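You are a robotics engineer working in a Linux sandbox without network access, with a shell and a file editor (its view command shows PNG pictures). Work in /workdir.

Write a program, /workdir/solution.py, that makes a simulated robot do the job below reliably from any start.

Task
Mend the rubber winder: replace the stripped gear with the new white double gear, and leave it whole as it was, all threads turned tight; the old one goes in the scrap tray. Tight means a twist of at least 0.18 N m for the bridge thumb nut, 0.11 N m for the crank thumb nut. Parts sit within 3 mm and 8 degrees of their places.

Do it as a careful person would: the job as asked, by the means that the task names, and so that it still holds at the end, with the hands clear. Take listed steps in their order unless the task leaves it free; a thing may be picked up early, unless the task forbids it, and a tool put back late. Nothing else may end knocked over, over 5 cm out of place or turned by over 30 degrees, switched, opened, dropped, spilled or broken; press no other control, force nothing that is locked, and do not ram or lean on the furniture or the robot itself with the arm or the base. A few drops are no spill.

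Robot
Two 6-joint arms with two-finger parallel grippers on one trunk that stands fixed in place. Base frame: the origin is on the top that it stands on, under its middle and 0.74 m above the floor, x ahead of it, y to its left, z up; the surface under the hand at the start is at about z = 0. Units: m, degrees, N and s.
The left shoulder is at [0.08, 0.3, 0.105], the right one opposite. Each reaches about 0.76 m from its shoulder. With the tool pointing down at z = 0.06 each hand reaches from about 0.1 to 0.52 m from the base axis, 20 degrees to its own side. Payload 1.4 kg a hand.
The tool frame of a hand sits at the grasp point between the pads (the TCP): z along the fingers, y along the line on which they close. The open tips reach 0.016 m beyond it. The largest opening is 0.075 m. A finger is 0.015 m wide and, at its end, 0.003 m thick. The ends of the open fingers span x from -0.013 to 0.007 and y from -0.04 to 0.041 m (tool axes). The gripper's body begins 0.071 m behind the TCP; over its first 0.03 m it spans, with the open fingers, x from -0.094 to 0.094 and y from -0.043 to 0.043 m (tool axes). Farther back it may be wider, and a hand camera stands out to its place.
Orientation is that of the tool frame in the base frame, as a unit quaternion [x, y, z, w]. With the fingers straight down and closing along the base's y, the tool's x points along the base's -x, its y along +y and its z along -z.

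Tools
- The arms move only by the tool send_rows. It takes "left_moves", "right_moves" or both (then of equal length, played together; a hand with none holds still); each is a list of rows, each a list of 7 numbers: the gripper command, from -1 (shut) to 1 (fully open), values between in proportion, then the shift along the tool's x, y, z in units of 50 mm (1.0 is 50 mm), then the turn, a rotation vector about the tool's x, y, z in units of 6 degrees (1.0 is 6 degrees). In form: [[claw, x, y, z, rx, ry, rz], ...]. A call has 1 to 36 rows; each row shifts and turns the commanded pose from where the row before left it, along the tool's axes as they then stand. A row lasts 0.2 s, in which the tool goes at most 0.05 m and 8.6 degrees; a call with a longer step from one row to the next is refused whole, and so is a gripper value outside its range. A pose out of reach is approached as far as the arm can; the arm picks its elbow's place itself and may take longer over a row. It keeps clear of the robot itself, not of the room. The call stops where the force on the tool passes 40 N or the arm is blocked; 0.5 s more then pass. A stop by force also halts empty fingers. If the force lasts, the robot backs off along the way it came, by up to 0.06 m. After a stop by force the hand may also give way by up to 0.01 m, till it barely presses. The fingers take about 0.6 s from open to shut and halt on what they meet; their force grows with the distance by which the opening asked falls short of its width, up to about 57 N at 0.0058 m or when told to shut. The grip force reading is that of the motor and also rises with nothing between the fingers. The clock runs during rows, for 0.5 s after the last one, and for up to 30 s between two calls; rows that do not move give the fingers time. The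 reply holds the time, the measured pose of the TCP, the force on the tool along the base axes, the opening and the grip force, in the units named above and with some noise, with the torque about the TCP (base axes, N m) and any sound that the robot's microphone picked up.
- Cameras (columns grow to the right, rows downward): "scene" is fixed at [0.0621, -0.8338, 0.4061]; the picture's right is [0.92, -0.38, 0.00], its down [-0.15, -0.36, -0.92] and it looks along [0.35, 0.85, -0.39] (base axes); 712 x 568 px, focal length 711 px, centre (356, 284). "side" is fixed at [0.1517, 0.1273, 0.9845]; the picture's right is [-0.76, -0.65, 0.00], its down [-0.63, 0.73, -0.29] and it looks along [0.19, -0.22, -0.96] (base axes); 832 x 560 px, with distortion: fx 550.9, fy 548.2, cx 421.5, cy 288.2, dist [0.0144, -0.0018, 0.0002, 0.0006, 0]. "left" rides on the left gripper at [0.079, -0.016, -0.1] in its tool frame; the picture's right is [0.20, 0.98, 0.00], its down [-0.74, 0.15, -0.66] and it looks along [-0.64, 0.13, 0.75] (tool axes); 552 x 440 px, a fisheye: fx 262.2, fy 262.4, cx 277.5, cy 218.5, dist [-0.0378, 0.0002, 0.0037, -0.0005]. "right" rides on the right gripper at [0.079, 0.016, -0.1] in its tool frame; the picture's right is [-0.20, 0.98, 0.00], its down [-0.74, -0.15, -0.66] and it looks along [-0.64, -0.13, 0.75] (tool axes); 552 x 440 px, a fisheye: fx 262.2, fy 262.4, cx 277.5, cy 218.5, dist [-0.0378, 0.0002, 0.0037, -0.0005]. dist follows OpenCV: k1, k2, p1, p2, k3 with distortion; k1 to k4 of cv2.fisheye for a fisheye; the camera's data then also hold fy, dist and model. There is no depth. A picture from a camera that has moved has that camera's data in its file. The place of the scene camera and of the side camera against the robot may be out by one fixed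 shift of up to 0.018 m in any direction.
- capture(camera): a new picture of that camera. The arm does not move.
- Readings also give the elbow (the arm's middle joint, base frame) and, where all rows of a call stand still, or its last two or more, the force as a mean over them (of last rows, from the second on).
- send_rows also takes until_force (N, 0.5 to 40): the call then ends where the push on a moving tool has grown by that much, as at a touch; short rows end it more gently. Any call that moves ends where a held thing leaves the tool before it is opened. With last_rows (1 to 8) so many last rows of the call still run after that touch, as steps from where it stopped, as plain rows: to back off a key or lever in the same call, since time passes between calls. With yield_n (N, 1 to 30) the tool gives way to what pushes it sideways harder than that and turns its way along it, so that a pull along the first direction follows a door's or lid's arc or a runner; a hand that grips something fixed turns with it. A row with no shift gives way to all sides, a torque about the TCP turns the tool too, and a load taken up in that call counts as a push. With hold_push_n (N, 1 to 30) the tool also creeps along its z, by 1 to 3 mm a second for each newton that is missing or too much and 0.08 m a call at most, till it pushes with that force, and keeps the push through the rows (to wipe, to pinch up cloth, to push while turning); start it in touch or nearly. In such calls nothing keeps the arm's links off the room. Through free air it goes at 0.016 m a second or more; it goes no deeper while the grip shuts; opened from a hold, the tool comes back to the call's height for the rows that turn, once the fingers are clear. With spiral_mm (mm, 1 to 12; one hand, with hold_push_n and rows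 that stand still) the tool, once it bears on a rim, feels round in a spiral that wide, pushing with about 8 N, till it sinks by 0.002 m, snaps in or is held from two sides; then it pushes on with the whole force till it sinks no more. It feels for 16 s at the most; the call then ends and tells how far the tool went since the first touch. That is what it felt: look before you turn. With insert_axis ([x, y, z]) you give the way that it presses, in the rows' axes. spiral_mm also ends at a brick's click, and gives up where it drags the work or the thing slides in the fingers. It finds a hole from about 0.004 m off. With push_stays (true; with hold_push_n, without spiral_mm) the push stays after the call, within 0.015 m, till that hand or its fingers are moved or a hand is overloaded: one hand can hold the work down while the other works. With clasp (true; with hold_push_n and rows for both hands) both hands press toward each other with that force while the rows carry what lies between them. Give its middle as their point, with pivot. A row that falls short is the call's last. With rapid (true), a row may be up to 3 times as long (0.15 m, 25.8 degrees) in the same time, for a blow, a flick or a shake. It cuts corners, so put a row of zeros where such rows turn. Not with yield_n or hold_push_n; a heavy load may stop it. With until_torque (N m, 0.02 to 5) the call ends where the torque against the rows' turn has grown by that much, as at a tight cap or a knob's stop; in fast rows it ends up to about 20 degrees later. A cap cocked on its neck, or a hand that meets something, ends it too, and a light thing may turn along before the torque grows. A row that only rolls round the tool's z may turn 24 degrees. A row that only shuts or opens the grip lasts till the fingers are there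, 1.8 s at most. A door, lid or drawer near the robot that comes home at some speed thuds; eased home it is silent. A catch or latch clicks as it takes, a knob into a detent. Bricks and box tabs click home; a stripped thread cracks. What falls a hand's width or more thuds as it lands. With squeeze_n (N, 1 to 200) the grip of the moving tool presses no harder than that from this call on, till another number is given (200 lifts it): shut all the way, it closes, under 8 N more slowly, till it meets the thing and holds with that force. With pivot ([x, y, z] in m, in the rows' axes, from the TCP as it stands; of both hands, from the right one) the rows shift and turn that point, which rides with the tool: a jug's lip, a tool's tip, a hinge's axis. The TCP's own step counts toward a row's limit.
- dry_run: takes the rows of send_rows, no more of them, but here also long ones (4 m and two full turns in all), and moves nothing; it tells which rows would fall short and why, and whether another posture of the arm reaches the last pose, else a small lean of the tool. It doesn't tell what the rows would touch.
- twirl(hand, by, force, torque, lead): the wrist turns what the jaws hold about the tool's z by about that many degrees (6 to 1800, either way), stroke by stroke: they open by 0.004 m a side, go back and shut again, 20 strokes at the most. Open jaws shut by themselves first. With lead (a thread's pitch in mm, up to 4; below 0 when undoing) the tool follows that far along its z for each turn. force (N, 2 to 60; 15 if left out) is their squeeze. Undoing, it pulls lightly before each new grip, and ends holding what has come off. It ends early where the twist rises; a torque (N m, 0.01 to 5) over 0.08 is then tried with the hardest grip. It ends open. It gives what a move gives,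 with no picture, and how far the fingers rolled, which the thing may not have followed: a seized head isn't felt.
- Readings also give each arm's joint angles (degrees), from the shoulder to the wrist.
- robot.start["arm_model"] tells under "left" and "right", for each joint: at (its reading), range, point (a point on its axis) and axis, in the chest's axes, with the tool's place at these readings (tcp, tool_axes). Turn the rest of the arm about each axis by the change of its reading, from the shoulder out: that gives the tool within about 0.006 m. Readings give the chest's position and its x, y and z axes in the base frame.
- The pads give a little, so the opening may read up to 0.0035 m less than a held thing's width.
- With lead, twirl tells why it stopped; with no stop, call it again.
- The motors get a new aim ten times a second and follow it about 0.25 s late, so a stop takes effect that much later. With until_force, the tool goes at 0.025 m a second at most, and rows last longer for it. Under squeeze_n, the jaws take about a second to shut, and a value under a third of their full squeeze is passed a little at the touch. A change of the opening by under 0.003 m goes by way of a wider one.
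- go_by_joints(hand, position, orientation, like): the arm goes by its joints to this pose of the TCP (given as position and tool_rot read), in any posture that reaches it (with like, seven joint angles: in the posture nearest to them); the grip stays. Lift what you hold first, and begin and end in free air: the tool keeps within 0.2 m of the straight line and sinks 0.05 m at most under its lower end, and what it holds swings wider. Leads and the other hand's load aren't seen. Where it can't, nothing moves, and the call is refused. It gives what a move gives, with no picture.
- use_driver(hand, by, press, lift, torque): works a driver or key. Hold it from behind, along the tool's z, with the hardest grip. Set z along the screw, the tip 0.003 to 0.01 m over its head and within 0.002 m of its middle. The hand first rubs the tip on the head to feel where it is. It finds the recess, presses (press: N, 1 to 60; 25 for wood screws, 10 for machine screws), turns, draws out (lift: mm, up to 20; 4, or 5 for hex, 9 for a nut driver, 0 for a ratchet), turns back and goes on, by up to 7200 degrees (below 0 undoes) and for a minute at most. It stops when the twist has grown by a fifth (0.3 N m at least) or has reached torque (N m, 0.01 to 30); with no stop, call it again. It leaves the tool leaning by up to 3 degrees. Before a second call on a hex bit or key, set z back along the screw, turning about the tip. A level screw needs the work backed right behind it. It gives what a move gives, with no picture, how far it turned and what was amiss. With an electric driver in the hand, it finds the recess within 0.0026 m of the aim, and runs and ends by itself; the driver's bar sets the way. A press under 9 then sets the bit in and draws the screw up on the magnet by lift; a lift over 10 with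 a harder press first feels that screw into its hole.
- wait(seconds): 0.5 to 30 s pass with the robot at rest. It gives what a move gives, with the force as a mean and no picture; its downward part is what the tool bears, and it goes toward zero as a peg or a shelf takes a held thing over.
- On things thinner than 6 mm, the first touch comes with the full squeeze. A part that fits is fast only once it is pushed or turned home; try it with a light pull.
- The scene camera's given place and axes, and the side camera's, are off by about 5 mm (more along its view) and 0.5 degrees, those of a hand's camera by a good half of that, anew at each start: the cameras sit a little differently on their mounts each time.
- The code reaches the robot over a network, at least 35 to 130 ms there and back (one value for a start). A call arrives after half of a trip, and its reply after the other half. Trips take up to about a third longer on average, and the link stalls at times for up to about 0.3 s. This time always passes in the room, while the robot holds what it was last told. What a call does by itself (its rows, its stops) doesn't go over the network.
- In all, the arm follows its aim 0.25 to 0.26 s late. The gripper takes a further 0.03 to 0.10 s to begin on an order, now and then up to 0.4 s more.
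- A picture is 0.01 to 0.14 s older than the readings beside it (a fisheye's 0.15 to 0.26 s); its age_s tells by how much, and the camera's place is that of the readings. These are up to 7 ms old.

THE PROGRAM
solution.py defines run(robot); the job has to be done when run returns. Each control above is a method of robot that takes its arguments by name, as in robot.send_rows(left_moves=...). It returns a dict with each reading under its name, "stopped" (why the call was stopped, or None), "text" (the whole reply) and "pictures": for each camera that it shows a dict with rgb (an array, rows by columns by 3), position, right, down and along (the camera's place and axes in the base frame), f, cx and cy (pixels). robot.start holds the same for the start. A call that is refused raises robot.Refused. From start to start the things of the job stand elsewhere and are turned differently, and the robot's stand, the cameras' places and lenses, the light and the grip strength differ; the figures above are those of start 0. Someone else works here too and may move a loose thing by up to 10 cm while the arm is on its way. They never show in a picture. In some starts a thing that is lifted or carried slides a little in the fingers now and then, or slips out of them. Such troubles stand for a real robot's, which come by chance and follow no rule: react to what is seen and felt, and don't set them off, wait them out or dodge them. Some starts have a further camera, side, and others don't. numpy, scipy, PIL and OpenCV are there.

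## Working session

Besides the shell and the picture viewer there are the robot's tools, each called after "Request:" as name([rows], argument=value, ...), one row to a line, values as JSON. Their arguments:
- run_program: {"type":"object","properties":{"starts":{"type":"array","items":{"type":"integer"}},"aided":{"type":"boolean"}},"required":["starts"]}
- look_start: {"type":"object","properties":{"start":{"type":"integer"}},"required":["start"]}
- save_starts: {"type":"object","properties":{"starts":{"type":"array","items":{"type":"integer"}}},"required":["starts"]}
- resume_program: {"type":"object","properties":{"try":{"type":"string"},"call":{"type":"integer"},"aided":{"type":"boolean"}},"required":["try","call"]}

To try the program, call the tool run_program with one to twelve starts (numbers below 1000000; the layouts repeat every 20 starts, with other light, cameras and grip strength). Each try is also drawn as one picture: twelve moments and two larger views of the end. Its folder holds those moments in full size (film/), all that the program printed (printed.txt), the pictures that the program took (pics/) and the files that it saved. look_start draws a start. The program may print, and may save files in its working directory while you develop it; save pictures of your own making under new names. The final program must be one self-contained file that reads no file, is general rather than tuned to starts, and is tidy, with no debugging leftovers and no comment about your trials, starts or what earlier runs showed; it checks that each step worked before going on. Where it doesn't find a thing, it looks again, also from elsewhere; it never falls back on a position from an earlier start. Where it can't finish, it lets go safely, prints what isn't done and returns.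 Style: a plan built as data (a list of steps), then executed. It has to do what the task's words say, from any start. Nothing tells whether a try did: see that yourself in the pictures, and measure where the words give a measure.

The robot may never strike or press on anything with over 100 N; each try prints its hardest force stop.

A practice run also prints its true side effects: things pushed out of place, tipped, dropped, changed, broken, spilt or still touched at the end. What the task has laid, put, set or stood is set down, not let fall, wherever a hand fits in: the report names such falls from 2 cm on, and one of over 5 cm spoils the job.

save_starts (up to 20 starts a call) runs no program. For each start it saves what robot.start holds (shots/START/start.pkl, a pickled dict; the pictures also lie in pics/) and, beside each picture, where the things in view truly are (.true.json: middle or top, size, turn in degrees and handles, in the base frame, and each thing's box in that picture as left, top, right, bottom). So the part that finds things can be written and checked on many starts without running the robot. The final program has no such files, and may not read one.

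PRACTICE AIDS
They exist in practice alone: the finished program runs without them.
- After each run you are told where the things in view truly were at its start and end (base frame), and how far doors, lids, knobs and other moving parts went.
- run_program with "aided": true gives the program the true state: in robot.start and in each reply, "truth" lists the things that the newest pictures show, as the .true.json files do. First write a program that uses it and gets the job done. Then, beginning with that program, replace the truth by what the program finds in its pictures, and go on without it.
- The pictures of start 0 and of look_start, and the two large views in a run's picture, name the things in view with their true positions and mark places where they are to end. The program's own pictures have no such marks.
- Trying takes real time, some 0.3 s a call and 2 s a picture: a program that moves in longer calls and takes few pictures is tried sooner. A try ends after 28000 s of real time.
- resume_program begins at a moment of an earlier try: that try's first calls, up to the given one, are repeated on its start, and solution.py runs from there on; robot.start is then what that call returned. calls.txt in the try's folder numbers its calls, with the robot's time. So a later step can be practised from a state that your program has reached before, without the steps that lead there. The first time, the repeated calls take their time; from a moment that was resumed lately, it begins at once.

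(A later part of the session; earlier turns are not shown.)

```bash
cd /workdir; cat src/a_base.py src/b_view.py
```

```text
from contextlib import suppress
from functools import cached_property
from itertools import product

import cv2
import numpy as np
from scipy import ndimage
from scipy.spatial import ConvexHull
from scipy.spatial.transform import Rotation

# Lengths are in millimetres. Places are given in the winder's frame: its origin lies on the table
# under the middle of the winder, z points up and y runs along the winder toward the scrap tray.
MAT_Z = 9.0
GRID_STEP = 20.0
GRID_ORIGIN = np.array([9.8, -0.3])
MAT_POINTS = np.array([[x, y, MAT_Z] for x in range(-130, 211, 10) for y in range(-420, 421, 10)])
UP = np.array([0.0, 0.0, 1.0])
SWING, SHOULDER, ELBOW, PITCH, YAW, ROLL = range(6)


class Trouble(Exception):
    """A step did not work, and trying again did not help."""


# ---------------------------------------------------------------- poses

def turn(vector):
    return Rotation.from_rotvec(vector).as_matrix()


def turn_vector(matrix):
    return Rotation.from_matrix(matrix).as_rotvec()


def frame(rotation, place):
    pose = np.eye(4)
    pose[:3, :3], pose[:3, 3] = rotation, place
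    return pose


def inverse(pose):
    return frame(pose[:3, :3].T, -pose[:3, :3].T @ pose[:3, 3])


def apply(pose, points):
    return np.asarray(points, float) @ pose[:3, :3].T + pose[:3, 3]


def at(x, y, z, yaw=0.0):
    """An upright pose."""
    return frame(turn(UP * np.radians(yaw)), [x, y, z])


def raised(pose, height):
    return at(0, 0, height) @ pose


def shifted(pose, about, amounts):
    """The pose after three shifts along and three turns (degrees) about the axes of `about`."""
    amounts = np.asarray(amounts, float)
    steps = np.zeros(amounts.shape[:-1] + (4, 4)) + np.eye(4)
    steps[..., :3, :3], steps[..., :3, 3] = turn(np.radians(amounts[..., 3:])), amounts[..., :3]
    return about @ steps @ inverse(about) @ pose


def tool_at(x, y, z, yaw=0.0, lean=0.0):
    """A tool pose: the fingers point down and lean away from the camera by `lean`."""
    return at(x, y, z, yaw) @ frame(turn([0, np.radians(180 - lean), 0]), [0, 0, 0])


def yaw_of(pose):
    return np.degrees(np.arctan2(-pose[0, 1], pose[1, 1]))


def tilt_of(pose):
    """The angle between a pose's z and straight up."""
    return np.degrees(np.arccos(np.clip(pose[2, 2], -1, 1)))


def wrap(angle, period=360.0):
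    return (angle + period / 2) % period - period / 2


def gap(a, b):
    """The shift and the rotation vector that lead from pose a to pose b."""
    return np.r_[b[:3, 3] - a[:3, 3], turn_vector(b[:3, :3] @ a[:3, :3].T)]


def moved(pose, step):
    return frame(turn(step[3:]) @ pose[:3, :3], pose[:3, 3] + step[:3])


def between(a, b, share):
    """A pose on the way from a to b that never turns through a yaw of 180 degrees."""
    yaws = yaw_of(a), yaw_of(b)
    first, last = (at(0, 0, 0, -yaw)[:3, :3] @ pose[:3, :3] for yaw, pose in zip(yaws, (a, b)))
    tilt = frame(turn(share * turn_vector(last @ first.T)) @ first, [0, 0, 0])
    return at(*a[:3, 3] + share * (b - a)[:3, 3], yaws[0] + share * (yaws[1] - yaws[0])) @ tilt


class Chain:
    """The kinematics of one arm, in the robot's base frame."""
    JOINTS = [0, 1, 3, 4, 5, 6]

    def __init__(self, start, side):
        model = start["arm_model"][side]
        chest = np.array(start["chest position"]) * 1e3
        self.home = np.radians(model["at"])[self.JOINTS]
        self.low, self.high = np.radians(model["range"])[self.JOINTS].T
        self.points = np.array(model["point"])[self.JOINTS] * 1e3 + chest
        axes = np.array(model["axis"])[self.JOINTS]
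        self.axes = axes / np.linalg.norm(axes, axis=1, keepdims=True)
        self.cross = np.array([np.cross(np.eye(3), axis) for axis in self.axes])
        self.tool = frame(Rotation.from_matrix(np.array(model["tool_axes"]).T).as_matrix(),
                          np.array(model["tcp"]) * 1e3 + chest)

    def forward(self, joints):
        """The tool's pose, and how it changes with each joint."""
        rotation, place, axes, points = np.eye(3), np.zeros(3), [], []
        for axis, cross, point, angle in zip(self.axes, self.cross, self.points, joints - self.home):
            axes.append(rotation @ axis)
            points.append(rotation @ point + place)
            rotation = rotation @ (np.eye(3) + np.sin(angle) * cross + (1 - np.cos(angle)) * cross @ cross)
            place = points[-1] - rotation @ point
        pose = frame(rotation, place) @ self.tool
        return pose, np.vstack([np.cross(axes, pose[:3, 3] - points).T, np.transpose(axes)])

    def solve(self, goal, joints, pitch_limit=np.inf):
        """The joint angles for a tool pose, nearest to the given ones. Where the wrist would bend
        beyond `pitch_limit`, the tool leans instead; other limits are not heeded."""
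        scale = np.array([1, 1, 1, 200, 200, 200.0])
        for _ in range(80):
            pose, slope = self.forward(joints)
            miss, slope = gap(pose, goal) * scale, slope * scale[:, None]
            step = np.linalg.solve(slope.T @ slope + np.eye(6), slope.T @ miss)
            room = pitch_limit - joints[PITCH]
            if step[PITCH] > room:
                miss = miss - slope[:, PITCH] * room
                slope[:3, PITCH] = 0
                step = np.linalg.solve(slope.T @ slope + np.eye(6), slope.T @ miss)
                step[PITCH] = room
            if np.abs(step).max() < 2e-5:
                return joints
            joints = joints + step * min(1.0, 0.3 / np.abs(step).max())
        raise Trouble("a place is out of reach")


# ---------------------------------------------------------------- pictures

class View:
    """One picture of a hand camera. `pose` is the camera's pose in the winder's frame."""

    def __init__(self, picture):
        self.rgb = picture["rgb"].astype(np.float32)
        self.focal = np.array([picture["f"], picture.get("fy", picture["f"])])
        self.centre = np.array([picture["cx"], picture["cy"]]) - 0.5
        self.bend = np.r_[np.array(picture["dist"])[::-1], 1.0]
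        axes = np.array([picture["right"], picture["down"], picture["along"]]).T
        self.reported = frame(Rotation.from_matrix(axes).as_matrix(), np.array(picture["position"]) * 1e3)
        self.pose = self.reported
        tone = np.sqrt(self.rgb / 255 + 0.02)
        self.slopes = [ndimage.gaussian_filter(tone, (0.9, 0.9, 0), order=order) for order in ((0, 1, 0), (1, 0, 0))]

    def project(self, points, pose=None):
        pose = self.pose if pose is None else pose
        local = (np.asarray(points, float) - pose[:3, 3]) @ pose[:3, :3]
        radius = np.hypot(local[..., 0], local[..., 1]) + 1e-9
        angle = np.arctan2(radius, local[..., 2])
        bent = angle * np.polyval(self.bend, angle ** 2)
        return local[..., :2] * (bent / radius)[..., None] * self.focal + self.centre

    def rays(self, pixels):
        """Directions in the camera's axes."""
        plane = (pixels - self.centre) / self.focal
        bent = np.linalg.norm(plane, axis=-1, keepdims=True) + 1e-9
        angle = bent
        for _ in range(6):
            angle = bent / np.polyval(self.bend, angle ** 2)
        return np.concatenate([plane * np.sin(angle) / bent, np.cos(angle)], -1)

    def inside(self, pixels):
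        rows, columns = self.rgb.shape[:2]
        in_frame = (pixels > 3).all(-1) & (pixels < [columns - 4, rows - 4]).all(-1)
        return in_frame & (np.linalg.norm(pixels - self.centre, axis=-1) < 0.49 * columns)

    def shows(self, points, bodies):
        return self.inside(self.project(points)) & in_sight(points, self.pose[:3, 3], bodies, 0.6)

    @staticmethod
    def sample(image, pixels):
        flat = pixels.reshape(-1, pixels.shape[-2], 2).astype(np.float32)
        return cv2.remap(image, flat, None, cv2.INTER_LINEAR).reshape(pixels.shape[:-1] + image.shape[2:])

    def colours(self, pixels):
        return self.sample(self.rgb, pixels)

    @cached_property
    def grey(self):
        """The mat's colour under the camera."""
        pixels = self.project(MAT_POINTS[np.linalg.norm(MAT_POINTS[:, :2] - self.pose[:2, 3], axis=1) < 260])
        colours = self.colours(pixels[self.inside(pixels)])
        return np.median(colours[np.ptp(colours, axis=1) < 0.25 * colours.max(1)], axis=0)

    def normals(self, points, tangents, pose=None):
        """The pixels of edge points, and the directions across the edges there."""
        pixels = self.project(points, pose)
        along = self.project(points + 0.1 * tangents, pose) - pixels
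        along /= np.linalg.norm(along, axis=-1, keepdims=True) + 1e-12
        return pixels, np.stack([along[..., 1], -along[..., 0]], -1)

    def edge_strength(self, pixels, normals, sign=0):
        """How much the picture changes across the normals; with a sign, only to lighter or to darker."""
        dx, dy = (self.sample(slope, pixels) for slope in self.slopes)
        nx, ny = normals[..., :1].astype(np.float32), normals[..., 1:].astype(np.float32)
        across, along = dx * nx + dy * ny, np.linalg.norm(dx * ny - dy * nx, axis=-1)
        across = sign * across.sum(-1) / np.sqrt(3) if sign else np.linalg.norm(across, axis=-1)
        return np.maximum(across - 0.7 * along, 0)

    def nearest_edges(self, pixels, normals, reach, sign=0):
        """For each pixel, the way along its normal to the likeliest edge, and a weight from 0 to 1."""
        steps = np.arange(-reach - 0.5, reach + 0.51, 0.5)
        line = self.edge_strength(pixels[:, None] + steps[:, None] * normals[:, None], normals[:, None], sign)
        before, here, after = line[:, :-2], line[:, 1:-1], line[:, 2:]
        ways = steps[1:-1] + 0.25 * (before - after) / np.minimum(before - 2 * here + after, -1e-9)
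        weights = np.where((here >= before) & (here > after), here / (here + 0.02), 0)
        pick = np.arange(len(pixels)), (weights * np.exp(-0.5 * (steps[1:-1] / reach) ** 2)).argmax(1)
        return np.where(weights[pick] > 0, ways[pick], 0), weights[pick]

    def windows(self, colour, cell, half):
        """Coarse maps of the edges of eight directions and of a colour, as a window round each cell."""
        dx, dy = self.slopes
        across = np.array([np.linalg.norm(dx * np.cos(angle) + dy * np.sin(angle), axis=-1) for angle in np.arange(8) * np.pi / 8])
        strength = np.maximum(across - 0.7 * np.roll(across, 4, 0), 0)
        maps = np.vstack([ndimage.maximum_filter(strength / (strength + 0.02), (1, 2 * cell - 1, 2 * cell - 1)),
                          colour(self.rgb / self.grey)[None]]).astype(np.float32)
        maps = np.pad(maps[:, ::cell, ::cell], ((0, 0), (half, half + 1), (half, half + 1)))
        return np.lib.stride_tricks.sliding_window_view(maps, (2 * half + 1,) * 2, (1, 2))

    def mat_lines(self):
        """Pixels on thin light lines over grey ground, with the lines' directions and weights."""
        tone = np.log(self.rgb.mean(2) + 10)
        dx, dy, dxx, dxy, dyy = (ndimage.gaussian_filter(tone, 1.0, order=order)
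                                 for order in ((0, 1), (1, 0), (0, 2), (1, 1), (2, 0)))
        spread = np.hypot((dxx - dyy) / 2, dxy)
        across, along = (dxx + dyy) / 2 - spread, (dxx + dyy) / 2 + spread
        angle = 0.5 * np.arctan2(2 * dxy, dxx - dyy) + np.pi / 2
        normal = np.stack([np.cos(angle), np.sin(angle)], -1)
        offset = normal * (-(dx * normal[..., 0] + dy * normal[..., 1]) / np.minimum(across, -1e-6))[..., None]
        soft, soft_tone = cv2.GaussianBlur(self.rgb, (0, 0), 1.5), ndimage.gaussian_filter(tone, 1.5)
        grey = ndimage.maximum_filter(np.ptp(soft, axis=2) / (soft.max(2) + 5), 5) < 0.3
        even = ndimage.maximum_filter(soft_tone, 7) - ndimage.minimum_filter(soft_tone, 7) < 0.22
        line = (np.abs(offset) < 0.55).all(-1) & (across < -0.005) & (np.abs(along) < -0.5 * across)
        found = ndimage.binary_erosion(np.ones_like(line), iterations=3) & line & grey & even & (soft.max(2) > 35)
        pixels = np.argwhere(found)[:, ::-1] + offset[found]
        return pixels, normal[found][:, ::-1] * [-1, 1], np.minimum(-across[found] / 0.03, 1)

    def fit_to_mat(self, guess, anchor):
        """The camera's pose from the mat's grid, or None. The grid repeats, so the square is chosen
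        in which `anchor`, a point in the camera's axes, comes nearest to where `guess` has it."""
        pixels, tangents, weights = self.mat_lines()
        rotation, place = guess[:3, :3], guess[:3, 3].copy()
        rays = self.rays(pixels)
        planes = np.cross(rays, self.rays(pixels + tangents))
        planes /= np.linalg.norm(planes, axis=1, keepdims=True)
        weights = weights * (rays @ rotation[2] < -0.35)
        if np.count_nonzero(weights) < 200:
            return None
        for slack in np.radians([8, 8, 5, 4, 3, 3, 2, 2, 2]):
            turned = planes @ rotation.T
            runs = (np.abs(turned[:, 1]) < np.abs(turned[:, 0])).astype(int)
            miss = turned[np.arange(len(runs)), runs]
            slope = np.cross(turned, np.eye(3)[runs])
            rotation = turn(-solve_weighted(slope, miss, weights / (1 + (miss / slack) ** 2) ** 2)) @ rotation
        keep = (weights > 0) & (np.abs(miss) < np.radians(12)) & (rays @ rotation[2] < -0.35)
        rays, weights, runs = rays[keep], weights[keep], runs[keep]
        fits = [self.settle_on_grid(rays, weights, runs, start, place) for start in (rotation, guess[:3, :3])]
        pose, share, count = max(fits, key=lambda fit: fit[1])
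        if share < 0.55 or count < 40:
            return None
        off = apply(pose, anchor) - apply(guess, anchor)
        pose[:2, 3] -= np.round(off[:2] / GRID_STEP) * GRID_STEP
        return pose

    def settle_on_grid(self, rays, weights, runs, rotation, place):
        """Puts rays onto the grid's lines, which run along the axes `runs`. Gives the camera's pose,
        the share of the rays that fit, and their number in the poorer of the two directions."""
        each, cuts = np.arange(len(rays)), 1 - runs
        sight = rays @ rotation.T
        heights = np.maximum(place[2] - MAT_Z + np.arange(-30, 30.1, 0.5), 40)
        waves = np.exp(2j * np.pi / GRID_STEP * np.outer(heights, sight[each, cuts] / -sight[:, 2]))
        sums = waves @ (np.eye(2)[cuts] * (weights * sight[:, 2] ** 4)[:, None])
        best = np.abs(sums).sum(1).argmax()
        place = np.r_[GRID_ORIGIN - np.angle(sums[best]) / (2 * np.pi) * GRID_STEP, heights[best] + MAT_Z]
        run_axis, cut_axis = np.eye(3)[runs], np.eye(3)[cuts]
        for slack in (4, 3, 2, 1.5, 1, 0.8, 0.6, 0.5, 0.5, 0.5):
            sight = rays @ rotation.T
            hits = place + sight * ((MAT_Z - place[2]) / sight[:, 2:])
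            on_line = hits - cut_axis * wrap(hits[each, cuts] - GRID_ORIGIN[cuts], GRID_STEP)[:, None]
            plane = np.cross(run_axis, on_line - place)
            distance = np.linalg.norm(plane, axis=1)
            scale = self.focal[0] / distance
            miss = (plane * sight).sum(1) * scale
            slope = np.hstack([np.cross(run_axis, sight), np.cross(sight, plane)]) * scale[:, None]
            near = weights * (distance < 320)
            trust = near * np.minimum(1, (200 / distance) ** 2) / (1 + (miss / slack) ** 2) ** 2
            step = -solve_weighted(slope, miss, trust)
            place, rotation = place + step[:3], turn(step[3:]) @ rotation
        fitting = near * (np.abs(miss) < 0.7)
        count = min(np.count_nonzero(fitting[runs == axis]) for axis in (0, 1))
        return frame(rotation, place), fitting.sum() / (near.sum() + 1e-9), count


def solve_weighted(slope, miss, weights):
    weighted = slope.T * weights
    return np.linalg.solve(weighted @ slope + 1e-6 * np.eye(slope.shape[1]), weighted @ miss)


def trace(corners, step=0.7):
    """Points along a chain of straight lines, as rows of a point and the line's direction."""
    rows = []
    for a, b in zip(corners[:-1], corners[1:]):
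        length = np.linalg.norm(b - a)
        count = max(1, round(length / step))
        rows += [np.r_[a + (b - a) * (k + 0.5) / count, (b - a) / length] for k in range(count)]
    return np.array(rows)


# The outline of a finger as its camera sees it, in tool axes, with y counted from the finger's pad.
FINGER_OUTLINE = np.array([[6.0, 14.2, -27.9], [5.9, 7.6, -11.9], [6.0, 2.6, 15.3], [5.7, 0, 15.0],
                           [-5.1, 0, 14.4], [-19.1, 0.2, -0.4], [-31.6, 1.0, -15.5]])
TIP = 15.3


def fit_mount(view, mount, opening):
    """Corrects where the camera sits on the tool, from the open fingers' outlines against the mat."""
    finger = FINGER_OUTLINE + [0, opening / 2, 0]
    points, tangents = np.hsplit(np.vstack([trace(finger), trace(finger[::-1] * [1, -1, 1])]), 2)
    steps = np.arange(-7, 7.1, 0.7)
    shifts = np.stack(np.meshgrid(steps, steps, steps[2:-2:2]), -1).reshape(-1, 3) @ mount[:3, :3].T
    normals = view.normals(points, tangents, mount)[1]
    strength = view.edge_strength(view.project(points[::2] - shifts[:, None], mount), normals[::2], -1)
    mount = at(*shifts[(strength / (strength + 0.02)).mean(1).argmax()]) @ mount
    for reach in (2.5, 2, 1.5, 1.5, 1.5):
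        pixels, normals = view.normals(points, tangents, mount)
        miss, weights = view.nearest_edges(pixels, normals, reach, -1)
        slope = np.stack([((view.project(points - 0.1 * axis, mount) - pixels) * normals).sum(1) / 0.1
                          for axis in np.eye(3)], 1)
        weights = weights / (1 + (miss / (0.4 * reach)) ** 2)
        mount = at(*solve_weighted(slope, miss, weights)) @ mount
    return mount, weights.mean()
```

```bash
cd /workdir; cat src/c_shape.py
```

```text
# ---------------------------------------------------------------- shapes

def circle(radius, x=0.0, y=0.0):
    angles = np.linspace(0, 2 * np.pi, 16 if radius < 6 else 32, endpoint=False)
    return np.c_[np.cos(angles), np.sin(angles)] * radius + [x, y]


def box(half_x, half_y, y=0.0, corner=0.0):
    angles = np.radians(np.add.outer([0, 90, 180, 270], [0, 30, 60, 90] if corner else [45])).ravel()
    sides = np.repeat([[1, 1], [-1, 1], [-1, -1], [1, -1]], len(angles) // 4, axis=0)
    return sides * [half_x - corner, half_y - corner] + np.c_[np.cos(angles), np.sin(angles)] * corner + [0, y]


def teeth(count, first=0.0):
    """The outline of a gear of module 2, with a tooth at the angle `first`."""
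    tooth = np.array([[-2.4, -1.65], [-0.3, -1.35], [1.6, -0.55], [1.6, 0.55], [-0.3, 1.35], [-2.4, 1.65]])
    angles = np.radians(first + 360 * np.arange(count) / count)
    corners = np.outer(np.exp(1j * angles), (tooth + [count, 0]) @ [1, 1j]).ravel()
    return np.c_[corners.real, corners.imag]


def lightening_holes():
    return [circle(4.75, 17.4 * np.cos(angle), 17.4 * np.sin(angle)) for angle in np.radians(np.arange(30, 360, 60))]


class Prism:
    """An upright piece of a part: an outline between two heights, with holes through it."""

    def __init__(self, outline, low, high, *holes):
        hull = ConvexHull(outline)
        self.corners, self.low, self.high = outline[hull.vertices], low, high
        sides = np.insert(hull.equations, 2, 0, axis=1)
        sides[:, 3] += 1.5 * (len(self.corners) < len(outline))
        self.faces = np.vstack([sides, [0, 0, 1, -high], [0, 0, -1, low]])
        self.ends = [np.vstack([self.ring(line, z) for line in (outline, *holes)]) for z in (low, high)]
        self.rims = [self.ring(self.corners, z) for z in (low, high)]
        self.uprights = np.array([trace(np.array([[*corner, low], [*corner, high]]), 1.0) for corner in self.corners])

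    @staticmethod
    def ring(line, height):
        return trace(np.insert(np.vstack([line, line[:1]]), 2, height, axis=1), 1.0)

    def edges(self, eye):
        """The edges that face an eye, as rows of a point and a direction."""
        def facing(points, ways):
            return ways[:, 1] * (eye[0] - points[:, 0]) > ways[:, 0] * (eye[1] - points[:, 1])

        sides = facing(self.corners, np.roll(self.corners, -1, 0) - self.corners)
        ends = [end if shows else rim[facing(rim[:, :3], rim[:, 3:])]
                for end, rim, shows in zip(self.ends, self.rims, (eye[2] < self.low, eye[2] > self.high))]
        return np.vstack([*ends, *self.uprights[sides != np.roll(sides, 1)]])


def span(points, ways, faces, margin):
    """Where lines enter and leave a convex body that is given by its faces and grown by `margin`."""
    rate = ways @ faces[:, :3].T
    crossing = (margin - points @ faces[:, :3].T - faces[:, 3]) / np.where(np.abs(rate) < 1e-9, 1e-9, rate)
    return np.where(rate <= -1e-9, crossing, -np.inf).max(-1), np.where(rate > -1e-9, crossing, np.inf).min(-1)


def in_sight(points, eye, bodies, margin):
    """Which of the points none of the bodies hides from the eye."""
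    free, middle = np.ones(len(points), bool), points.sum(0, keepdims=True) / max(1, len(points))
    size = np.linalg.norm(points - middle, axis=1).max(initial=0)

    def hidden(places, faces, grown):
        enters, leaves = span(places, eye - places, faces, grown)
        return np.maximum(enters, 0) < np.minimum(leaves, 1)

    for body in bodies:
        if hidden(middle, body, size + margin)[0]:
            free &= ~hidden(points, body, margin)
    return free


def headroom(points, bodies, margin):
    """How far the bodies may sink before they come within `margin` of one of the points."""
    spans = [span(points, UP, faces, margin) for faces in bodies]
    return min(enters[enters < leaves].min(initial=np.inf) for enters, leaves in spans)


def placed(faces, pose):
    normals = faces[:, :3] @ pose[:3, :3].T
    return np.c_[normals, faces[:, 3] - normals @ pose[:3, 3]]


FINGER_CORNERS = np.array([[6, 0, TIP], [6, 2.6, TIP], [-5.1, 0, TIP], [-5.1, 2.6, TIP], [6, 7.6, -12], [6, 28, -60],
                           [6, 0, -60], [-70, 0, -60], [-70, 28, -60]])
FINGER = np.unique(ConvexHull(FINGER_CORNERS).equations.round(6), axis=0)
PALM = [Prism(box(46, 70), -110, -68), Prism(box(30, 30) + [64, 0], -130, -88), Prism(box(42, 42), -260, -110)]
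PALM_RIMS = np.vstack([piece.rims[1][:, :3] for piece in PALM])


def fingers(tool, opening):
    return [placed(FINGER * [1, side, 1, 1], tool @ at(0, side * opening / 2, 0)) for side in (1, -1)]


def gripper(tool, opening):
    return fingers(tool, opening) + [placed(piece.faces, tool) for piece in PALM]


def underside(tool, opening):
    """The height of the gripper's lowest corner, with some room to spare under the palm."""
    corners = FINGER_CORNERS + [0, opening / 2, 0]
    return min(apply(tool, np.vstack([corners, corners * [1, -1, 1]]))[:, 2].min(), apply(tool, PALM_RIMS)[:, 2].min() - 8)


def around(reach, step):
    return np.arange(-round(reach / step), round(reach / step) + 1) * step


def combinations(*ranges):
    return np.stack(np.meshgrid(*ranges, indexing="ij"), -1).reshape(-1, len(ranges))


class Shape:
    """What a part looks like; its first piece is the main one. The origin is the middle of the underside.
    A sight is a picture together with the bodies that may hide the part in it."""

    def __init__(self, colour, *pieces):
        self.colour, self.pieces = colour, pieces
        self.rims = np.vstack([rim[::4, :3] for piece in pieces for rim in piece.rims])
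        self.middle = (self.rims.min(0) + self.rims.max(0)) / 2
        self.radius = np.linalg.norm(self.rims - self.middle, axis=1).max()
        rim = (pieces[0].rims[0][::3, :3] + pieces[0].rims[1][::3, :3]) / 2
        self.flesh = (rim - rim.mean(0)) * 0.78 + rim.mean(0)

    def bodies(self, pose):
        return [placed(piece.faces, pose) for piece in self.pieces]

    def lowest(self, pose):
        """The height of the lowest point; the edges that show lie a little inside the rounded rims."""
        return (apply(pose, self.rims)[:, 2] - self.rims[:, 2].min()).min()

    def edges(self, view, bodies, pose, count=None):
        """The edges that show in a picture, as points and directions in the part's axes; at most `count`."""
        eye = apply(inverse(pose), view.pose[:3, 3])
        edges = [piece.edges(eye) for piece in self.pieces]
        stride = int(np.ceil(sum(map(len, edges)) / count)) if count else 1
        edges = np.vstack([rows[::stride] for rows in edges])
        edges = edges[in_sight(edges[:, :3], eye, [piece.faces for piece in self.pieces], -0.2)]
        edges = edges[view.shows(apply(pose, edges[:, :3]), bodies)]
        return edges[:, :3], edges[:, 3:]

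    def coloured(self, view, bodies, pose):
        """The share of the main piece that shows the part's colour, or None if too little of it is in sight."""
        points = apply(pose, self.flesh)
        seen = view.shows(points, bodies)
        return float(self.colour(view.colours(view.project(points[seen])) / view.grey).mean()) if seen.mean() > 0.25 else None

    def fit(self, sights, pose, about, spreads, reaches=(0,) * 6):
        """Fits a pose to the edges in the sights, by shifts along and turns about the axes of `about`.
        `spreads` are the amounts to be expected, and up to `reaches` all amounts are tried first.
        Also gives, for each sight, the share of the edges that show."""
        tries = combinations(*map(around, reaches, [0.8] * 3 + [45 / self.radius] * 3))
        poses, merits = shifted(pose, about, tries), np.zeros(len(tries))
        turns = np.swapaxes(poses[:, :3, :3], 1, 2)
        for view, bodies in sights:
            points, ways = self.edges(view, bodies, pose, 260)
            if len(points) > 15:
                strength = view.edge_strength(*view.normals(points @ turns + poses[:, None, :3, 3], ways @ turns))
                merits += (strength / (strength + 0.015)).mean(1)
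        amounts, free = tries[merits.argmax()] * merits.any(), np.flatnonzero(spreads)
        for step, reach in enumerate((2.5, 2, 1.5, 1.5, 1.2, 1.2)):
            now, *beside = shifted(pose, about, amounts + np.vstack([np.zeros(6), 0.02 * np.eye(6)[free]]))
            if step % 3 == 0:
                edges = [self.edges(view, bodies, now) for view, bodies in sights]
            slopes, misses, trusts = [np.eye(len(free))], [-amounts[free]], [np.array(spreads, float)[free] ** -2]
            shares = np.zeros(len(sights))
            for index, ((view, _), (points, ways)) in enumerate(zip(sights, edges)):
                if len(points) >= 20:
                    pixels, normals = view.normals(apply(now, points), ways @ now[:3, :3].T)
                    miss, weights = view.nearest_edges(pixels, normals, reach)
                    slopes.append(np.stack([((view.project(apply(other, points)) - pixels) * normals).sum(1)
                                            for other in beside], 1) / 0.02)
                    misses.append(miss)
                    trusts.append(weights / (1 + (miss / (0.4 * reach)) ** 2) * 80 / len(points))
                    shares[index] = (np.minimum(1, 4 * weights) * (np.abs(miss) < 0.7)).mean()
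            amounts[free] += solve_weighted(np.vstack(slopes), np.concatenate(misses), np.concatenate(trusts))
        return shifted(pose, about, amounts), shares

    def tumble(self, sights, guess):
        """Poses, turned any way and with their middle near `guess`, that roughly fit the sights."""
        cell, half = int(np.clip(round(self.radius / 16), 1, 3)), 20
        offsets = combinations(*[around(10 + 4 * cell, 1.0 + 0.5 * cell)] * 3)
        maps = [view.windows(self.colour, cell, half) for view, _ in sights]
        shifts = [np.clip(np.round((view.project(guess + offsets) - view.project(guess)) / cell).astype(int) + half,
                          0, 2 * half).T for view, _ in sights]

        def tried(pose):
            merits = np.zeros(len(offsets))
            for (view, bodies), windows, (across, down) in zip(sights, maps, shifts):
                points, ways = self.edges(view, bodies[:2], pose, 200)
                if len(points) > 15:
                    pixels, normals = view.normals(apply(pose, points), ways @ pose[:3, :3].T)
                    kinds = np.round(np.arctan2(normals[:, 1], normals[:, 0]) * 8 / np.pi).astype(int) % 8
                    flesh = np.clip(view.project(apply(pose, self.flesh)), 0, np.array(view.rgb.shape[1::-1]) - 1)
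                    (x, y), (u, v) = (np.round(each / cell).astype(int).T for each in (pixels, flesh))
                    merits += (windows[kinds, y, x].mean(0) + 0.3 * windows[8, v, u].mean(0))[down, across]
            return merits.max(), at(*offsets[merits.argmax()]) @ pose

        random = np.random.default_rng(0)
        turns = [at(0, 0, 0, yaw)[:3, :3] @ flip for yaw in range(0, 360, 10) for flip in (np.eye(3), np.diag([-1, 1, -1]))]
        turns += list(Rotation.from_quat(random.normal(size=(300, 4))).as_matrix())
        found = [tried(frame(rotation, guess - rotation @ self.middle)) for rotation in turns]
        for spread in (12, 7, 4):
            found = sorted(found, key=lambda each: -each[0])[:10]
            found += [tried(shifted(pose, pose @ at(*self.middle), np.r_[0, 0, 0, random.normal(0, spread, 3)]))
                      for _, pose in found * 10]
        return [pose for _, pose in sorted(found, key=lambda each: -each[0])[:8]]


# Colours are judged as multiples of the mat's grey.

def hue(red_low, red_high, blue_low, blue_high, light_low=0.0, light_high=99.0):
    def test(rgb):
        red, green, blue = np.moveaxis(rgb, -1, 0) + 0.02
        return ((red > red_low * green) & (red < red_high * green) & (blue > blue_low * green)
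                & (blue < blue_high * green) & (green > light_low) & (green < light_high))
    return test


WHITE, BLACK = hue(0.8, 1.25, 0.75, 1.25, 1.2), hue(0.6, 1.6, 0.6, 1.5, 0, 0.72)
STEEL, RED = hue(0.7, 2.5, 0.6, 1.4), hue(1.3, 9, 0.7, 1.5)
BRASS, TAN = hue(1.05, 1.9, 0, 0.7, 0.25), hue(1.08, 1.6, 0.35, 0.82, 0.4)


def double_gear(colour):
    return Shape(colour, Prism(teeth(30, 6), 0.5, 7.95, circle(3), *lightening_holes()), Prism(teeth(10), 7.5, 19.9, circle(3)))


def thumb_nut(colour, radius):
    return Shape(colour, Prism(circle(radius), 5.2, 13.9, circle(3.1)), Prism(circle(6.5), 0, 5.7, circle(3.1)))


SPACER = Shape(STEEL, Prism(circle(6.55), 0.7, 9.3), Prism(circle(2.9), 0, 10))
DRIVE_GEAR = Shape(BLACK, Prism(teeth(30, 6), 11.7, 17.95, *lightening_holes()), Prism(circle(6), 0, 12.2, circle(3.1)),
                   Prism(circle(8.7), 18.3, 29.1), Prism(circle(6.4), 29.1, 35.8), Prism(box(5, 5), 35.8, 57.9, circle(3.1)))
BRIDGE = Shape(RED, Prism(box(18, 90, 0, 8), 0, 4.95, circle(7.3, 0, -29), *(circle(3.1, 0, y) for y in (77, 51, 11, -77))))
CRANK = Shape(STEEL, Prism(np.vstack([circle(10.1)[16:], [10.1, 0], circle(7, 0, 50.5)[:17]]), 18.5, 25, box(5.05, 5.05)),
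              Prism(circle(10.1), 0, 24.9), Prism(circle(7.5, 0, 50.5), 31.3, 48.3), Prism(circle(5.5, 0, 50.5), 48.3, 51))
TRAY = Shape(BRASS, Prism(box(49.5, 64.5, 0, 6), 1.5, 23.8, box(45.5, 60.5, 0, 3)))

# The winder's frame: deck, plate, blocks, posts, axles and pinion. And the mat with its pegs and blocks.
FRAME = Shape(RED, Prism(box(30.1, 90.1, 0, 5), 48.5, 52.6), Prism(box(50.1, 95.1), 10.1, 17.7),
              Prism(box(30, 8, 79), 17.7, 48), Prism(box(30, 8, -79), 17.7, 48),
              *(Prism(circle(radius, 0, y), 53, top) for y, radius, top in (
                  (76, 5.7, 83.5), (76, 3, 105), (-78, 5.7, 83.5), (-78, 3, 105), (50, 11, 61), (50, 7, 83),
                  (50, 3, 91), (10, 3, 91), (-30, 3, 132))))
PEGS = Shape(TAN, *(Prism(circle(4, x, y), 9, 21) for x, y in ((-30, 170), (-40, -190), (90, 170), (90, 240), (90, 290))),
             *(Prism(box(half, 4, y) + [x, 0], 9, top) for x, y, half, top in (
                 (-30, 218.5, 10, 27), (160, 60, 14, 20), (160, -60, 14, 20))))
MAT = Shape(STEEL, Prism(box(180, 430) + [40, 0], 0, MAT_Z))
```

```bash
cd /workdir; cat src/d_hand.py src/e_part.py
```

```text
# ---------------------------------------------------------------- hands

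class Hand:
    """One arm with its camera. The readings are some degrees off, so the hand learns from each
    picture of the mat where it truly is; and its joints drag, so each is led ahead of its goal."""
    RUN_UP = np.radians([1.2, 1.5, 1.5, 1.6, 1.6, 1.6])
    SLUGGISH = np.array([0, 0, 0, 0.45, 0.45, 0.45])

    def __init__(self, robot, side):
        self.robot, self.side = robot, side
        self.chain = Chain(robot.start, side)
        self.take(robot.start)
        self.aim = self.reported
        self.claw = 1.0
        self.mount = inverse(self.reported) @ View(robot.start["pictures"][side]).reported
        self.base = np.eye(4)
        self.offsets = np.zeros(6)
        self.fixes = []
        self.drag = np.radians([0.25, 0.95, 0.7, 0.55, 0.6, 0.6])
        self.sag = np.zeros(6)
        self.load, self.grasp, self.width = None, np.eye(4), 0.0

    def take(self, reply):
        def reading(name):
            return np.array(reply[f"{self.side}_{name}"])

        self.reply = reply
        self.reported = frame(Rotation.from_quat(reading("tool_rot")).as_matrix(), reading("position") * 1e3)
        self.joints = self.chain.solve(self.reported, np.radians(reading("joint angles"))[Chain.JOINTS])
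        self.opening = float(reading("opening")) * 1e3
        self.twist = float(reading("wrist_torque") @ self.reported[:3, 2])

    def pose_at(self, joints):
        return self.base @ self.chain.forward(joints + self.offsets)[0]

    @property
    def pose(self):
        return self.pose_at(self.joints)

    @property
    def held(self):
        """The pose of the part in the jaws."""
        return self.pose @ self.grasp

    @property
    def foot(self):
        return apply(self.base, self.chain.points[SWING])

    def bearing(self, place):
        """The yaw at which the camera is on the shoulder's side, and the distance from the shoulder."""
        x, y = place[:2] - self.foot[:2]
        return np.degrees(np.arctan2(y, x)), np.hypot(x, y)

    def bodies(self, tool, opening=None):
        """The gripper and what it holds, as convex bodies."""
        held = self.load.shape.bodies(tool @ self.grasp) if self.load else []
        return held + gripper(tool, opening or max(self.opening, 37.5 * (self.claw + 1)))

    def resting_joints(self, tool):
        """Joint angles from which those for a pose are easily found."""
        bearing = self.bearing(tool[:3, 3])[0]
        return np.radians([bearing, 20, 90, 70, 90, wrap(bearing - yaw_of(tool))])

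    def joints_for(self, goal, near):
        """The readings at which the tool is at `goal`, leaning outward if the wrist bends no farther."""
        limit = self.chain.high[PITCH] - np.radians(1.8) + self.offsets[PITCH]
        near = self.chain.solve(inverse(self.base) @ goal, near + self.offsets, limit) - self.offsets
        margin = np.radians(1.0)
        if (near < self.chain.low + margin).any() or (near > self.chain.high - margin).any():
            raise Trouble("a place is out of reach")
        return near

    def reaches(self, tool):
        """Whether the hand can take a pose with its wrist not at its limit."""
        try:
            return self.joints_for(tool, self.resting_joints(tool))[PITCH] < self.chain.high[PITCH] - np.radians(4)
        except Trouble:
            return False

    def line(self, start, goal, step=30.0):
        """Joint angles, row by row, along a straight line from the angles `start` to a pose."""
        first = self.pose_at(start)
        way = gap(first, goal)
        count = int(np.ceil(max(np.linalg.norm(way[:3]) / step, np.degrees(np.linalg.norm(way[3:])) / 7, 1)))
        path = [start]
        for k in range(1, count + 1):
            path.append(self.joints_for(moved(first, way * k / count), path[-1]))
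        return path[1:]

    def rows_to(self, aims, rapid=False):
        rows, longest = [], np.array([48, np.radians(8.4)]) * (3 if rapid else 1)
        for aim in aims:
            way = gap(self.aim, aim)
            count = max(1, int(np.ceil((np.linalg.norm(way.reshape(2, 3), axis=1) / longest).max())))
            for _ in range(count):
                step = np.r_[way[:3] @ self.aim[:3, :3] / 50, np.degrees(way[3:] @ self.aim[:3, :3]) / 6] / count
                rows.append([self.claw, *step])
                self.aim = moved(self.aim, way / count)
        return rows

    def rows_along(self, path, rapid=False):
        """Rows that follow joint angles, each joint led by its drag and the wrist by its sluggishness."""
        aims, trailing = [], self.joints
        self.sense = np.zeros(6)
        for joints, coming in zip(path, path[1:] + path[-1:]):
            joints = joints + self.SLUGGISH * (coming - joints)
            under_way = np.abs(joints - trailing) > np.radians(0.08)
            self.sense = np.where(under_way, np.sign(joints - trailing), self.sense)
            trailing = np.where(under_way, joints, trailing)
            aims.append(self.chain.forward(joints + self.sag + self.sense * self.drag)[0])
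        return self.rows_to(aims + aims[-1:], rapid)

    def jaw_rows(self, opening):
        self.claw = float(np.clip(opening / 37.5 - 1, -1, 1))
        return [[self.claw, 0, 0, 0, 0, 0, 0]]

    def send(self, rows, **options):
        rows = [[float(number) for number in row] for row in rows]
        for first in range(0, len(rows), 36):
            self.take(self.robot.send_rows(**{f"{self.side}_moves": rows[first:first + 36]}, **options))
            self.note("send")
            if self.reply["stopped"]:
                self.aim = self.reported
            if self.load and self.opening < self.width - 7:
                part, self.load = self.load, None
                part.pose, part.lost = self.held, True
                raise Trouble(f"the {part.name} has slipped out")
            if self.reply["stopped"]:
                raise Trouble(f"the {self.side} arm was stopped: {self.reply['stopped']}")

    def drive(self, path, learn=False):
        """Follows joint angles; in free air, what the joints fall short by is kept for the next time."""
        self.send(self.rows_along(path))
        self.note("drive", path=path, learn=learn, sense=self.sense, sag=self.sag.copy())
        if learn:
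            short = np.clip(path[-1] - self.joints, -0.015, 0.015) * (self.sense != 0)
            self.sag = np.clip(self.sag + 0.35 * short, -0.045, 0.045)

    def go(self, *goals, step=30.0):
        path = [self.joints]
        for goal in goals:
            path += self.line(path[-1], goal, step)
        self.drive(path[1:])

    def run_up(self, joints, which):
        """A short run that ends at `joints`: a joint that sticks cannot make a tiny step."""
        return [joints - self.RUN_UP * which * share for share in (1, 1, 0.7, 0.4, 0.17, 0)]

    def lifted(self, joints, height):
        """The joint angles with the shoulder alone turned to lift the tool by `height`."""
        rate = self.chain.forward(joints + self.offsets)[1][2, SHOULDER]
        return joints + np.eye(6)[SHOULDER] * height / rate

    def hover(self, goal, height, *via):
        """Goes by the poses `via` to where lowering the shoulder by `height` leads to `goal`."""
        path = [self.joints]
        for pose in via:
            path += self.line(path[-1], pose)
        last = self.run_up(self.lifted(self.joints_for(goal, path[-1]), height), 1)
        self.drive(path[1:] + self.line(path[-1], self.pose_at(last[0])) + last[1:], learn=True)

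    def solve_partly(self, goal, point, joints, free):
        """Turns only the joints `free` to bring a point in tool axes to its place at `goal`: with the
        shoulder alone to its height; with the wrist too, to the place itself and to the goal's heading."""
        wanted = [2] if len(free) == 1 else [0, 1, 2, 5]
        goal, joints = inverse(self.base) @ goal @ at(*point), joints.copy()
        for _ in range(4):
            pose, slope = self.chain.forward(joints + self.offsets)
            slope[:3] += np.cross(slope[3:].T, pose[:3, :3] @ point).T
            joints[free] += np.linalg.solve(slope[np.ix_(wanted, free)], gap(pose @ at(*point), goal)[wanted])
        return joints

    def line_up(self, goal, point, height, slack, heading_slack=1.5):
        """Brings the hand to where the shoulder alone lowers `point` (in tool axes) to its place at
        `goal`. True if it was there already, within `slack` each way and `heading_slack`."""
        for attempt in range(5):
            end = self.joints_for(goal, self.joints)
            off = np.abs(self.lifted(end, height) - self.joints) > np.radians([0.6, 0.7, 1.0, 99, 99, 99]) * (0.5 + slack)
            end[:3] = np.where(off, end, self.joints)[:3]
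            end = self.solve_partly(goal, point, end, [SHOULDER, PITCH, YAW, ROLL])
            if end[PITCH] > self.chain.high[PITCH] - np.radians(0.8):
                end, off[:3] = self.joints_for(goal, self.joints), True
            end = self.lifted(end, height)
            allowed = [slack / 240, slack / 190, min(np.radians(heading_slack), slack / 60)]
            off[3:] = np.abs(end - self.joints)[3:] > allowed
            self.note("miss", miss=gap(self.pose_at(self.solve_partly(goal, point, self.joints, [1])) @ at(*point), goal @ at(*point)), off=off)
            if not off.any():
                return attempt == 0
            self.drive(self.run_up(np.where(off, end, self.joints), off), learn=True)
        return False

    def lower(self, goal, point, beyond=0.0):
        """Lowers the shoulder alone, so that friction keeps the other joints lined up."""
        end = self.solve_partly(goal, point, self.joints, [SHOULDER])
        if np.linalg.norm(apply(self.pose_at(end), point) - apply(goal, point)) > 5:
            raise Trouble(f"the {self.side} hand does not get to its place")
        end = self.solve_partly(raised(goal, -beyond), point, end, [SHOULDER])
        count = int(np.clip(np.degrees(np.abs(end - self.joints).max()) / 0.5, 3, 10))
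        self.drive([self.joints + (end - self.joints) * k / count for k in range(1, count + 1)], learn=not beyond)

    def stir(self, pose, radius, rock):
        """Leads the held part once round `pose` by the wrist, rocking it to and fro by `rock` degrees."""
        angles = np.linspace(0, 2 * np.pi, 12)
        poses = [at(radius * np.cos(angle), radius * np.sin(angle), 0) @ pose @ at(0, 0, 0, rock * np.sin(angle))
                 for angle in angles]
        self.drive([self.solve_partly(each @ inverse(self.grasp), self.grasp[:3, 3], self.joints, [SHOULDER, PITCH, YAW, ROLL])
                    for each in poses])

    def grip(self, opening=None, squeeze=None):
        """Eases the arm where it stands and sets the jaws; with no opening, they shut."""
        rows = self.rows_along([self.joints])[:-1] + self.jaw_rows(opening or 0.0) * 2
        self.send(rows, **({"squeeze_n": squeeze} if squeeze else {}))

    def swing_rows(self, place, start, end, speed=80.0):
        """Rows that turn the upright tool about its z, from one yaw to another, as it moves to `place`."""
        first, count = self.pose[:3, 3], int(np.ceil(abs(end - start) / (0.2 * speed))) + 1
        shares = np.arange(1, count + 1) / count
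        path = [self.joints]
        for share in shares - np.sin(2 * np.pi * shares) / (4 * np.pi):
            goal = tool_at(*first + (place - first) * min(1.0, 3 * share), start + (end - start) * share)
            path.append(self.joints_for(goal, path[-1]))
        return self.rows_along(path[1:], rapid=True)

    def picture(self):
        view = View(self.robot.capture(camera=self.side)["pictures"][self.side])
        view.pose = self.pose @ self.mount
        return view

    def look(self):
        """Takes a picture and learns from the mat in it where the hand is."""
        view = self.picture()
        pose = view.fit_to_mat(view.pose, inverse(self.mount)[:3, 3])
        self.note("look", view=view, fit=pose)
        view.placed = pose is not None and abs(pose[2, 3] - view.pose[2, 3]) < 18
        if view.placed:
            view.pose = pose
            self.fixes.append((self.joints, pose))
            self.calibrate()
        view.fingers = fingers(self.pose, self.opening)
        return view

    def calibrate(self):
        """Fits the arm's base and joint offsets to all pictures, then the offsets to the newest."""
        tools = [(joints, pose @ inverse(self.mount)) for joints, pose in self.fixes[-60:]]
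        scale = np.array([1, 1, 1, 200, 200, 200.0])
        for _ in range(2):
            slopes, misses = [], []
            for joints, tool in tools:
                pose, slope = self.chain.forward(joints + self.offsets)
                slopes.append(np.hstack([np.eye(6)[:, :3], slope]) * scale[:, None])
                misses.append(gap(pose, inverse(self.base) @ tool) * scale)
            slopes.append(np.eye(9)[3:] * 30)
            misses.append(-self.offsets * 30)
            step = np.linalg.lstsq(np.vstack(slopes), np.concatenate(misses), rcond=None)[0]
            self.base, self.offsets = self.base @ at(*step[:3]), self.offsets + step[3:]
        joints, tool = tools[-1]
        self.offsets = self.chain.solve(inverse(self.base) @ tool, joints + self.offsets) - joints

    def note(self, *args, **data):
        pass


# ---------------------------------------------------------------- the parts

FINGERTIP = np.array([0, 0, TIP])
PLAY = 14


class Part:
    """A thing on the table. `home` is its place at the start and `pose` where it is thought to be.

    Each of its `holds` is a height on its axis, its width there and how far the fingertips go past.
    The usual grip is at the first, with the tool at a yaw of `heading` to the part and leaning by `lean`;
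    a turn by `period` (0: any turn) leaves that grip as it was. Going down onto the winder, the part's
    underside meets the first pin at the height `first` and a close fit at `snug`; where it sticks, it
    is rocked by `rock` degrees."""

    def __init__(self, name, shape, home=np.eye(4), holds=(), heading=0, lean=0, period=0, first=0, snug=0, rock=0, twist=0):
        self.name, self.shape, self.home, self.pose, self.lost = name, shape, home, home, False
        self.holds, self.heading, self.lean, self.period = holds, heading, lean, period
        self.first, self.snug, self.rock, self.twist = first, snug or first, rock, twist
        self.width = holds[0][1] if holds else 0

    @property
    def on_winder(self):
        off = self.pose[:3, 3] - self.home[:3, 3]
        return bool(self.first) and not self.lost and np.hypot(*off[:2]) < 6 and off[2] > -4 and tilt_of(self.pose) < 12

    @property
    def middle(self):
        return apply(self.pose, self.shape.middle)

    def grip(self, spin, hold=None, lean=None):
        """A tool pose in the part's axes; if nothing else is asked, the usual grip nearest to the yaw `spin`."""
        if hold is None:
            hold, lean = self.holds[0], self.lean
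            spin += wrap(self.heading - spin, self.period) if self.period else 0
        return tool_at(0, 0, hold[0], spin, lean) @ at(0, 0, hold[2] - TIP)

    def is_usual(self, grip):
        off = gap(self.grip(yaw_of(grip)) @ at(*FINGERTIP), grip @ at(*FINGERTIP))
        return np.linalg.norm(off[:3]) < 9.5 and np.degrees(np.linalg.norm(off[3:])) < 16

    def tool_for(self, grip, width):
        """The tool's pose for a grip, raised as far as the ground under the part asks."""
        tool, ground = self.pose @ grip, self.shape.lowest(self.pose)
        ground = min(ground, MAT_Z) if self.shape is BRIDGE else ground
        return raised(tool, max(0.0, ground + 0.8 - underside(tool, width + PLAY)))

    def grips(self, bearing):
        """The grips for the part as it lies, each with its hold: the usual ones, then those that let
        it be set most nearly upright."""
        for turned in (0, 30, -30, 60, -60, 90, -90):
            yield self.grip(bearing + turned - yaw_of(self.pose)), self.holds[0]
        others = []
        for (rank, hold), spin, lean in product(enumerate(self.holds), range(0, 360, 10), range(-180, 180, 10)):
            grip = self.grip(spin, hold, lean)
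            tool = self.pose @ grip
            effort = (2 * max(0, abs(lean) - 40) + 0.5 * (180 - tilt_of(tool)) + 150 * abs(tool[2, 1]) + 12 * rank
                      + 0.15 * abs(wrap(yaw_of(tool) - bearing)) + 25 * max(0.0, -tool[2, 0]))
            others.append((effort, grip, hold))
        yield from (each[1:] for each in sorted(others, key=lambda each: each[0]))


def make_parts():
    gear = dict(home=at(0, 10, 53), holds=[(14, 22.5, 4), (4, 63, 5)], heading=72, lean=8, period=36, first=91, rock=8)
    brass = dict(holds=[(9.5, 26, 6)], first=105, twist=0.33)
    parts = [Part("crank nut", thumb_nut(BLACK, 10.85), at(0, -30, 116), [(9.5, 22, 6)], first=132, twist=0.24),
             Part("left nut", thumb_nut(BRASS, 12.78), at(0, 76, 88.5), **brass),
             Part("right nut", thumb_nut(BRASS, 12.78), at(0, -78, 88.5), **brass),
             Part("crank", CRANK, at(0, -30, 89.7), [(11, 20, 2), (7, 20, 4)], 90, 17, 360, first=132, snug=111, rock=2.5),
             Part("bridge", BRIDGE, at(0, -1, 83.5), [(2.5, 36, 8.5)], 90, 8, 360, first=132, snug=105, rock=0.5),
             Part("spacer", SPACER, at(0, 10, 73), [(5, 13.5, 2.5)], 70, 6, first=91),
             Part("drive gear", DRIVE_GEAR, at(0, -30, 53), [(22, 17, 2), (33, 15.5, 4), (46, 13, 4), (15, 63, 5)],
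                  20, 15, 180, first=132, rock=8),
             Part("old gear", double_gear(TAN), **gear),
             Part("new gear", double_gear(WHITE), **gear),
             Part("tray", TRAY, at(-30, 330, MAT_Z), period=180),
             Part("frame", FRAME, period=360),
             Part("pegs", PEGS)]
    return {part.name: part for part in parts}
```

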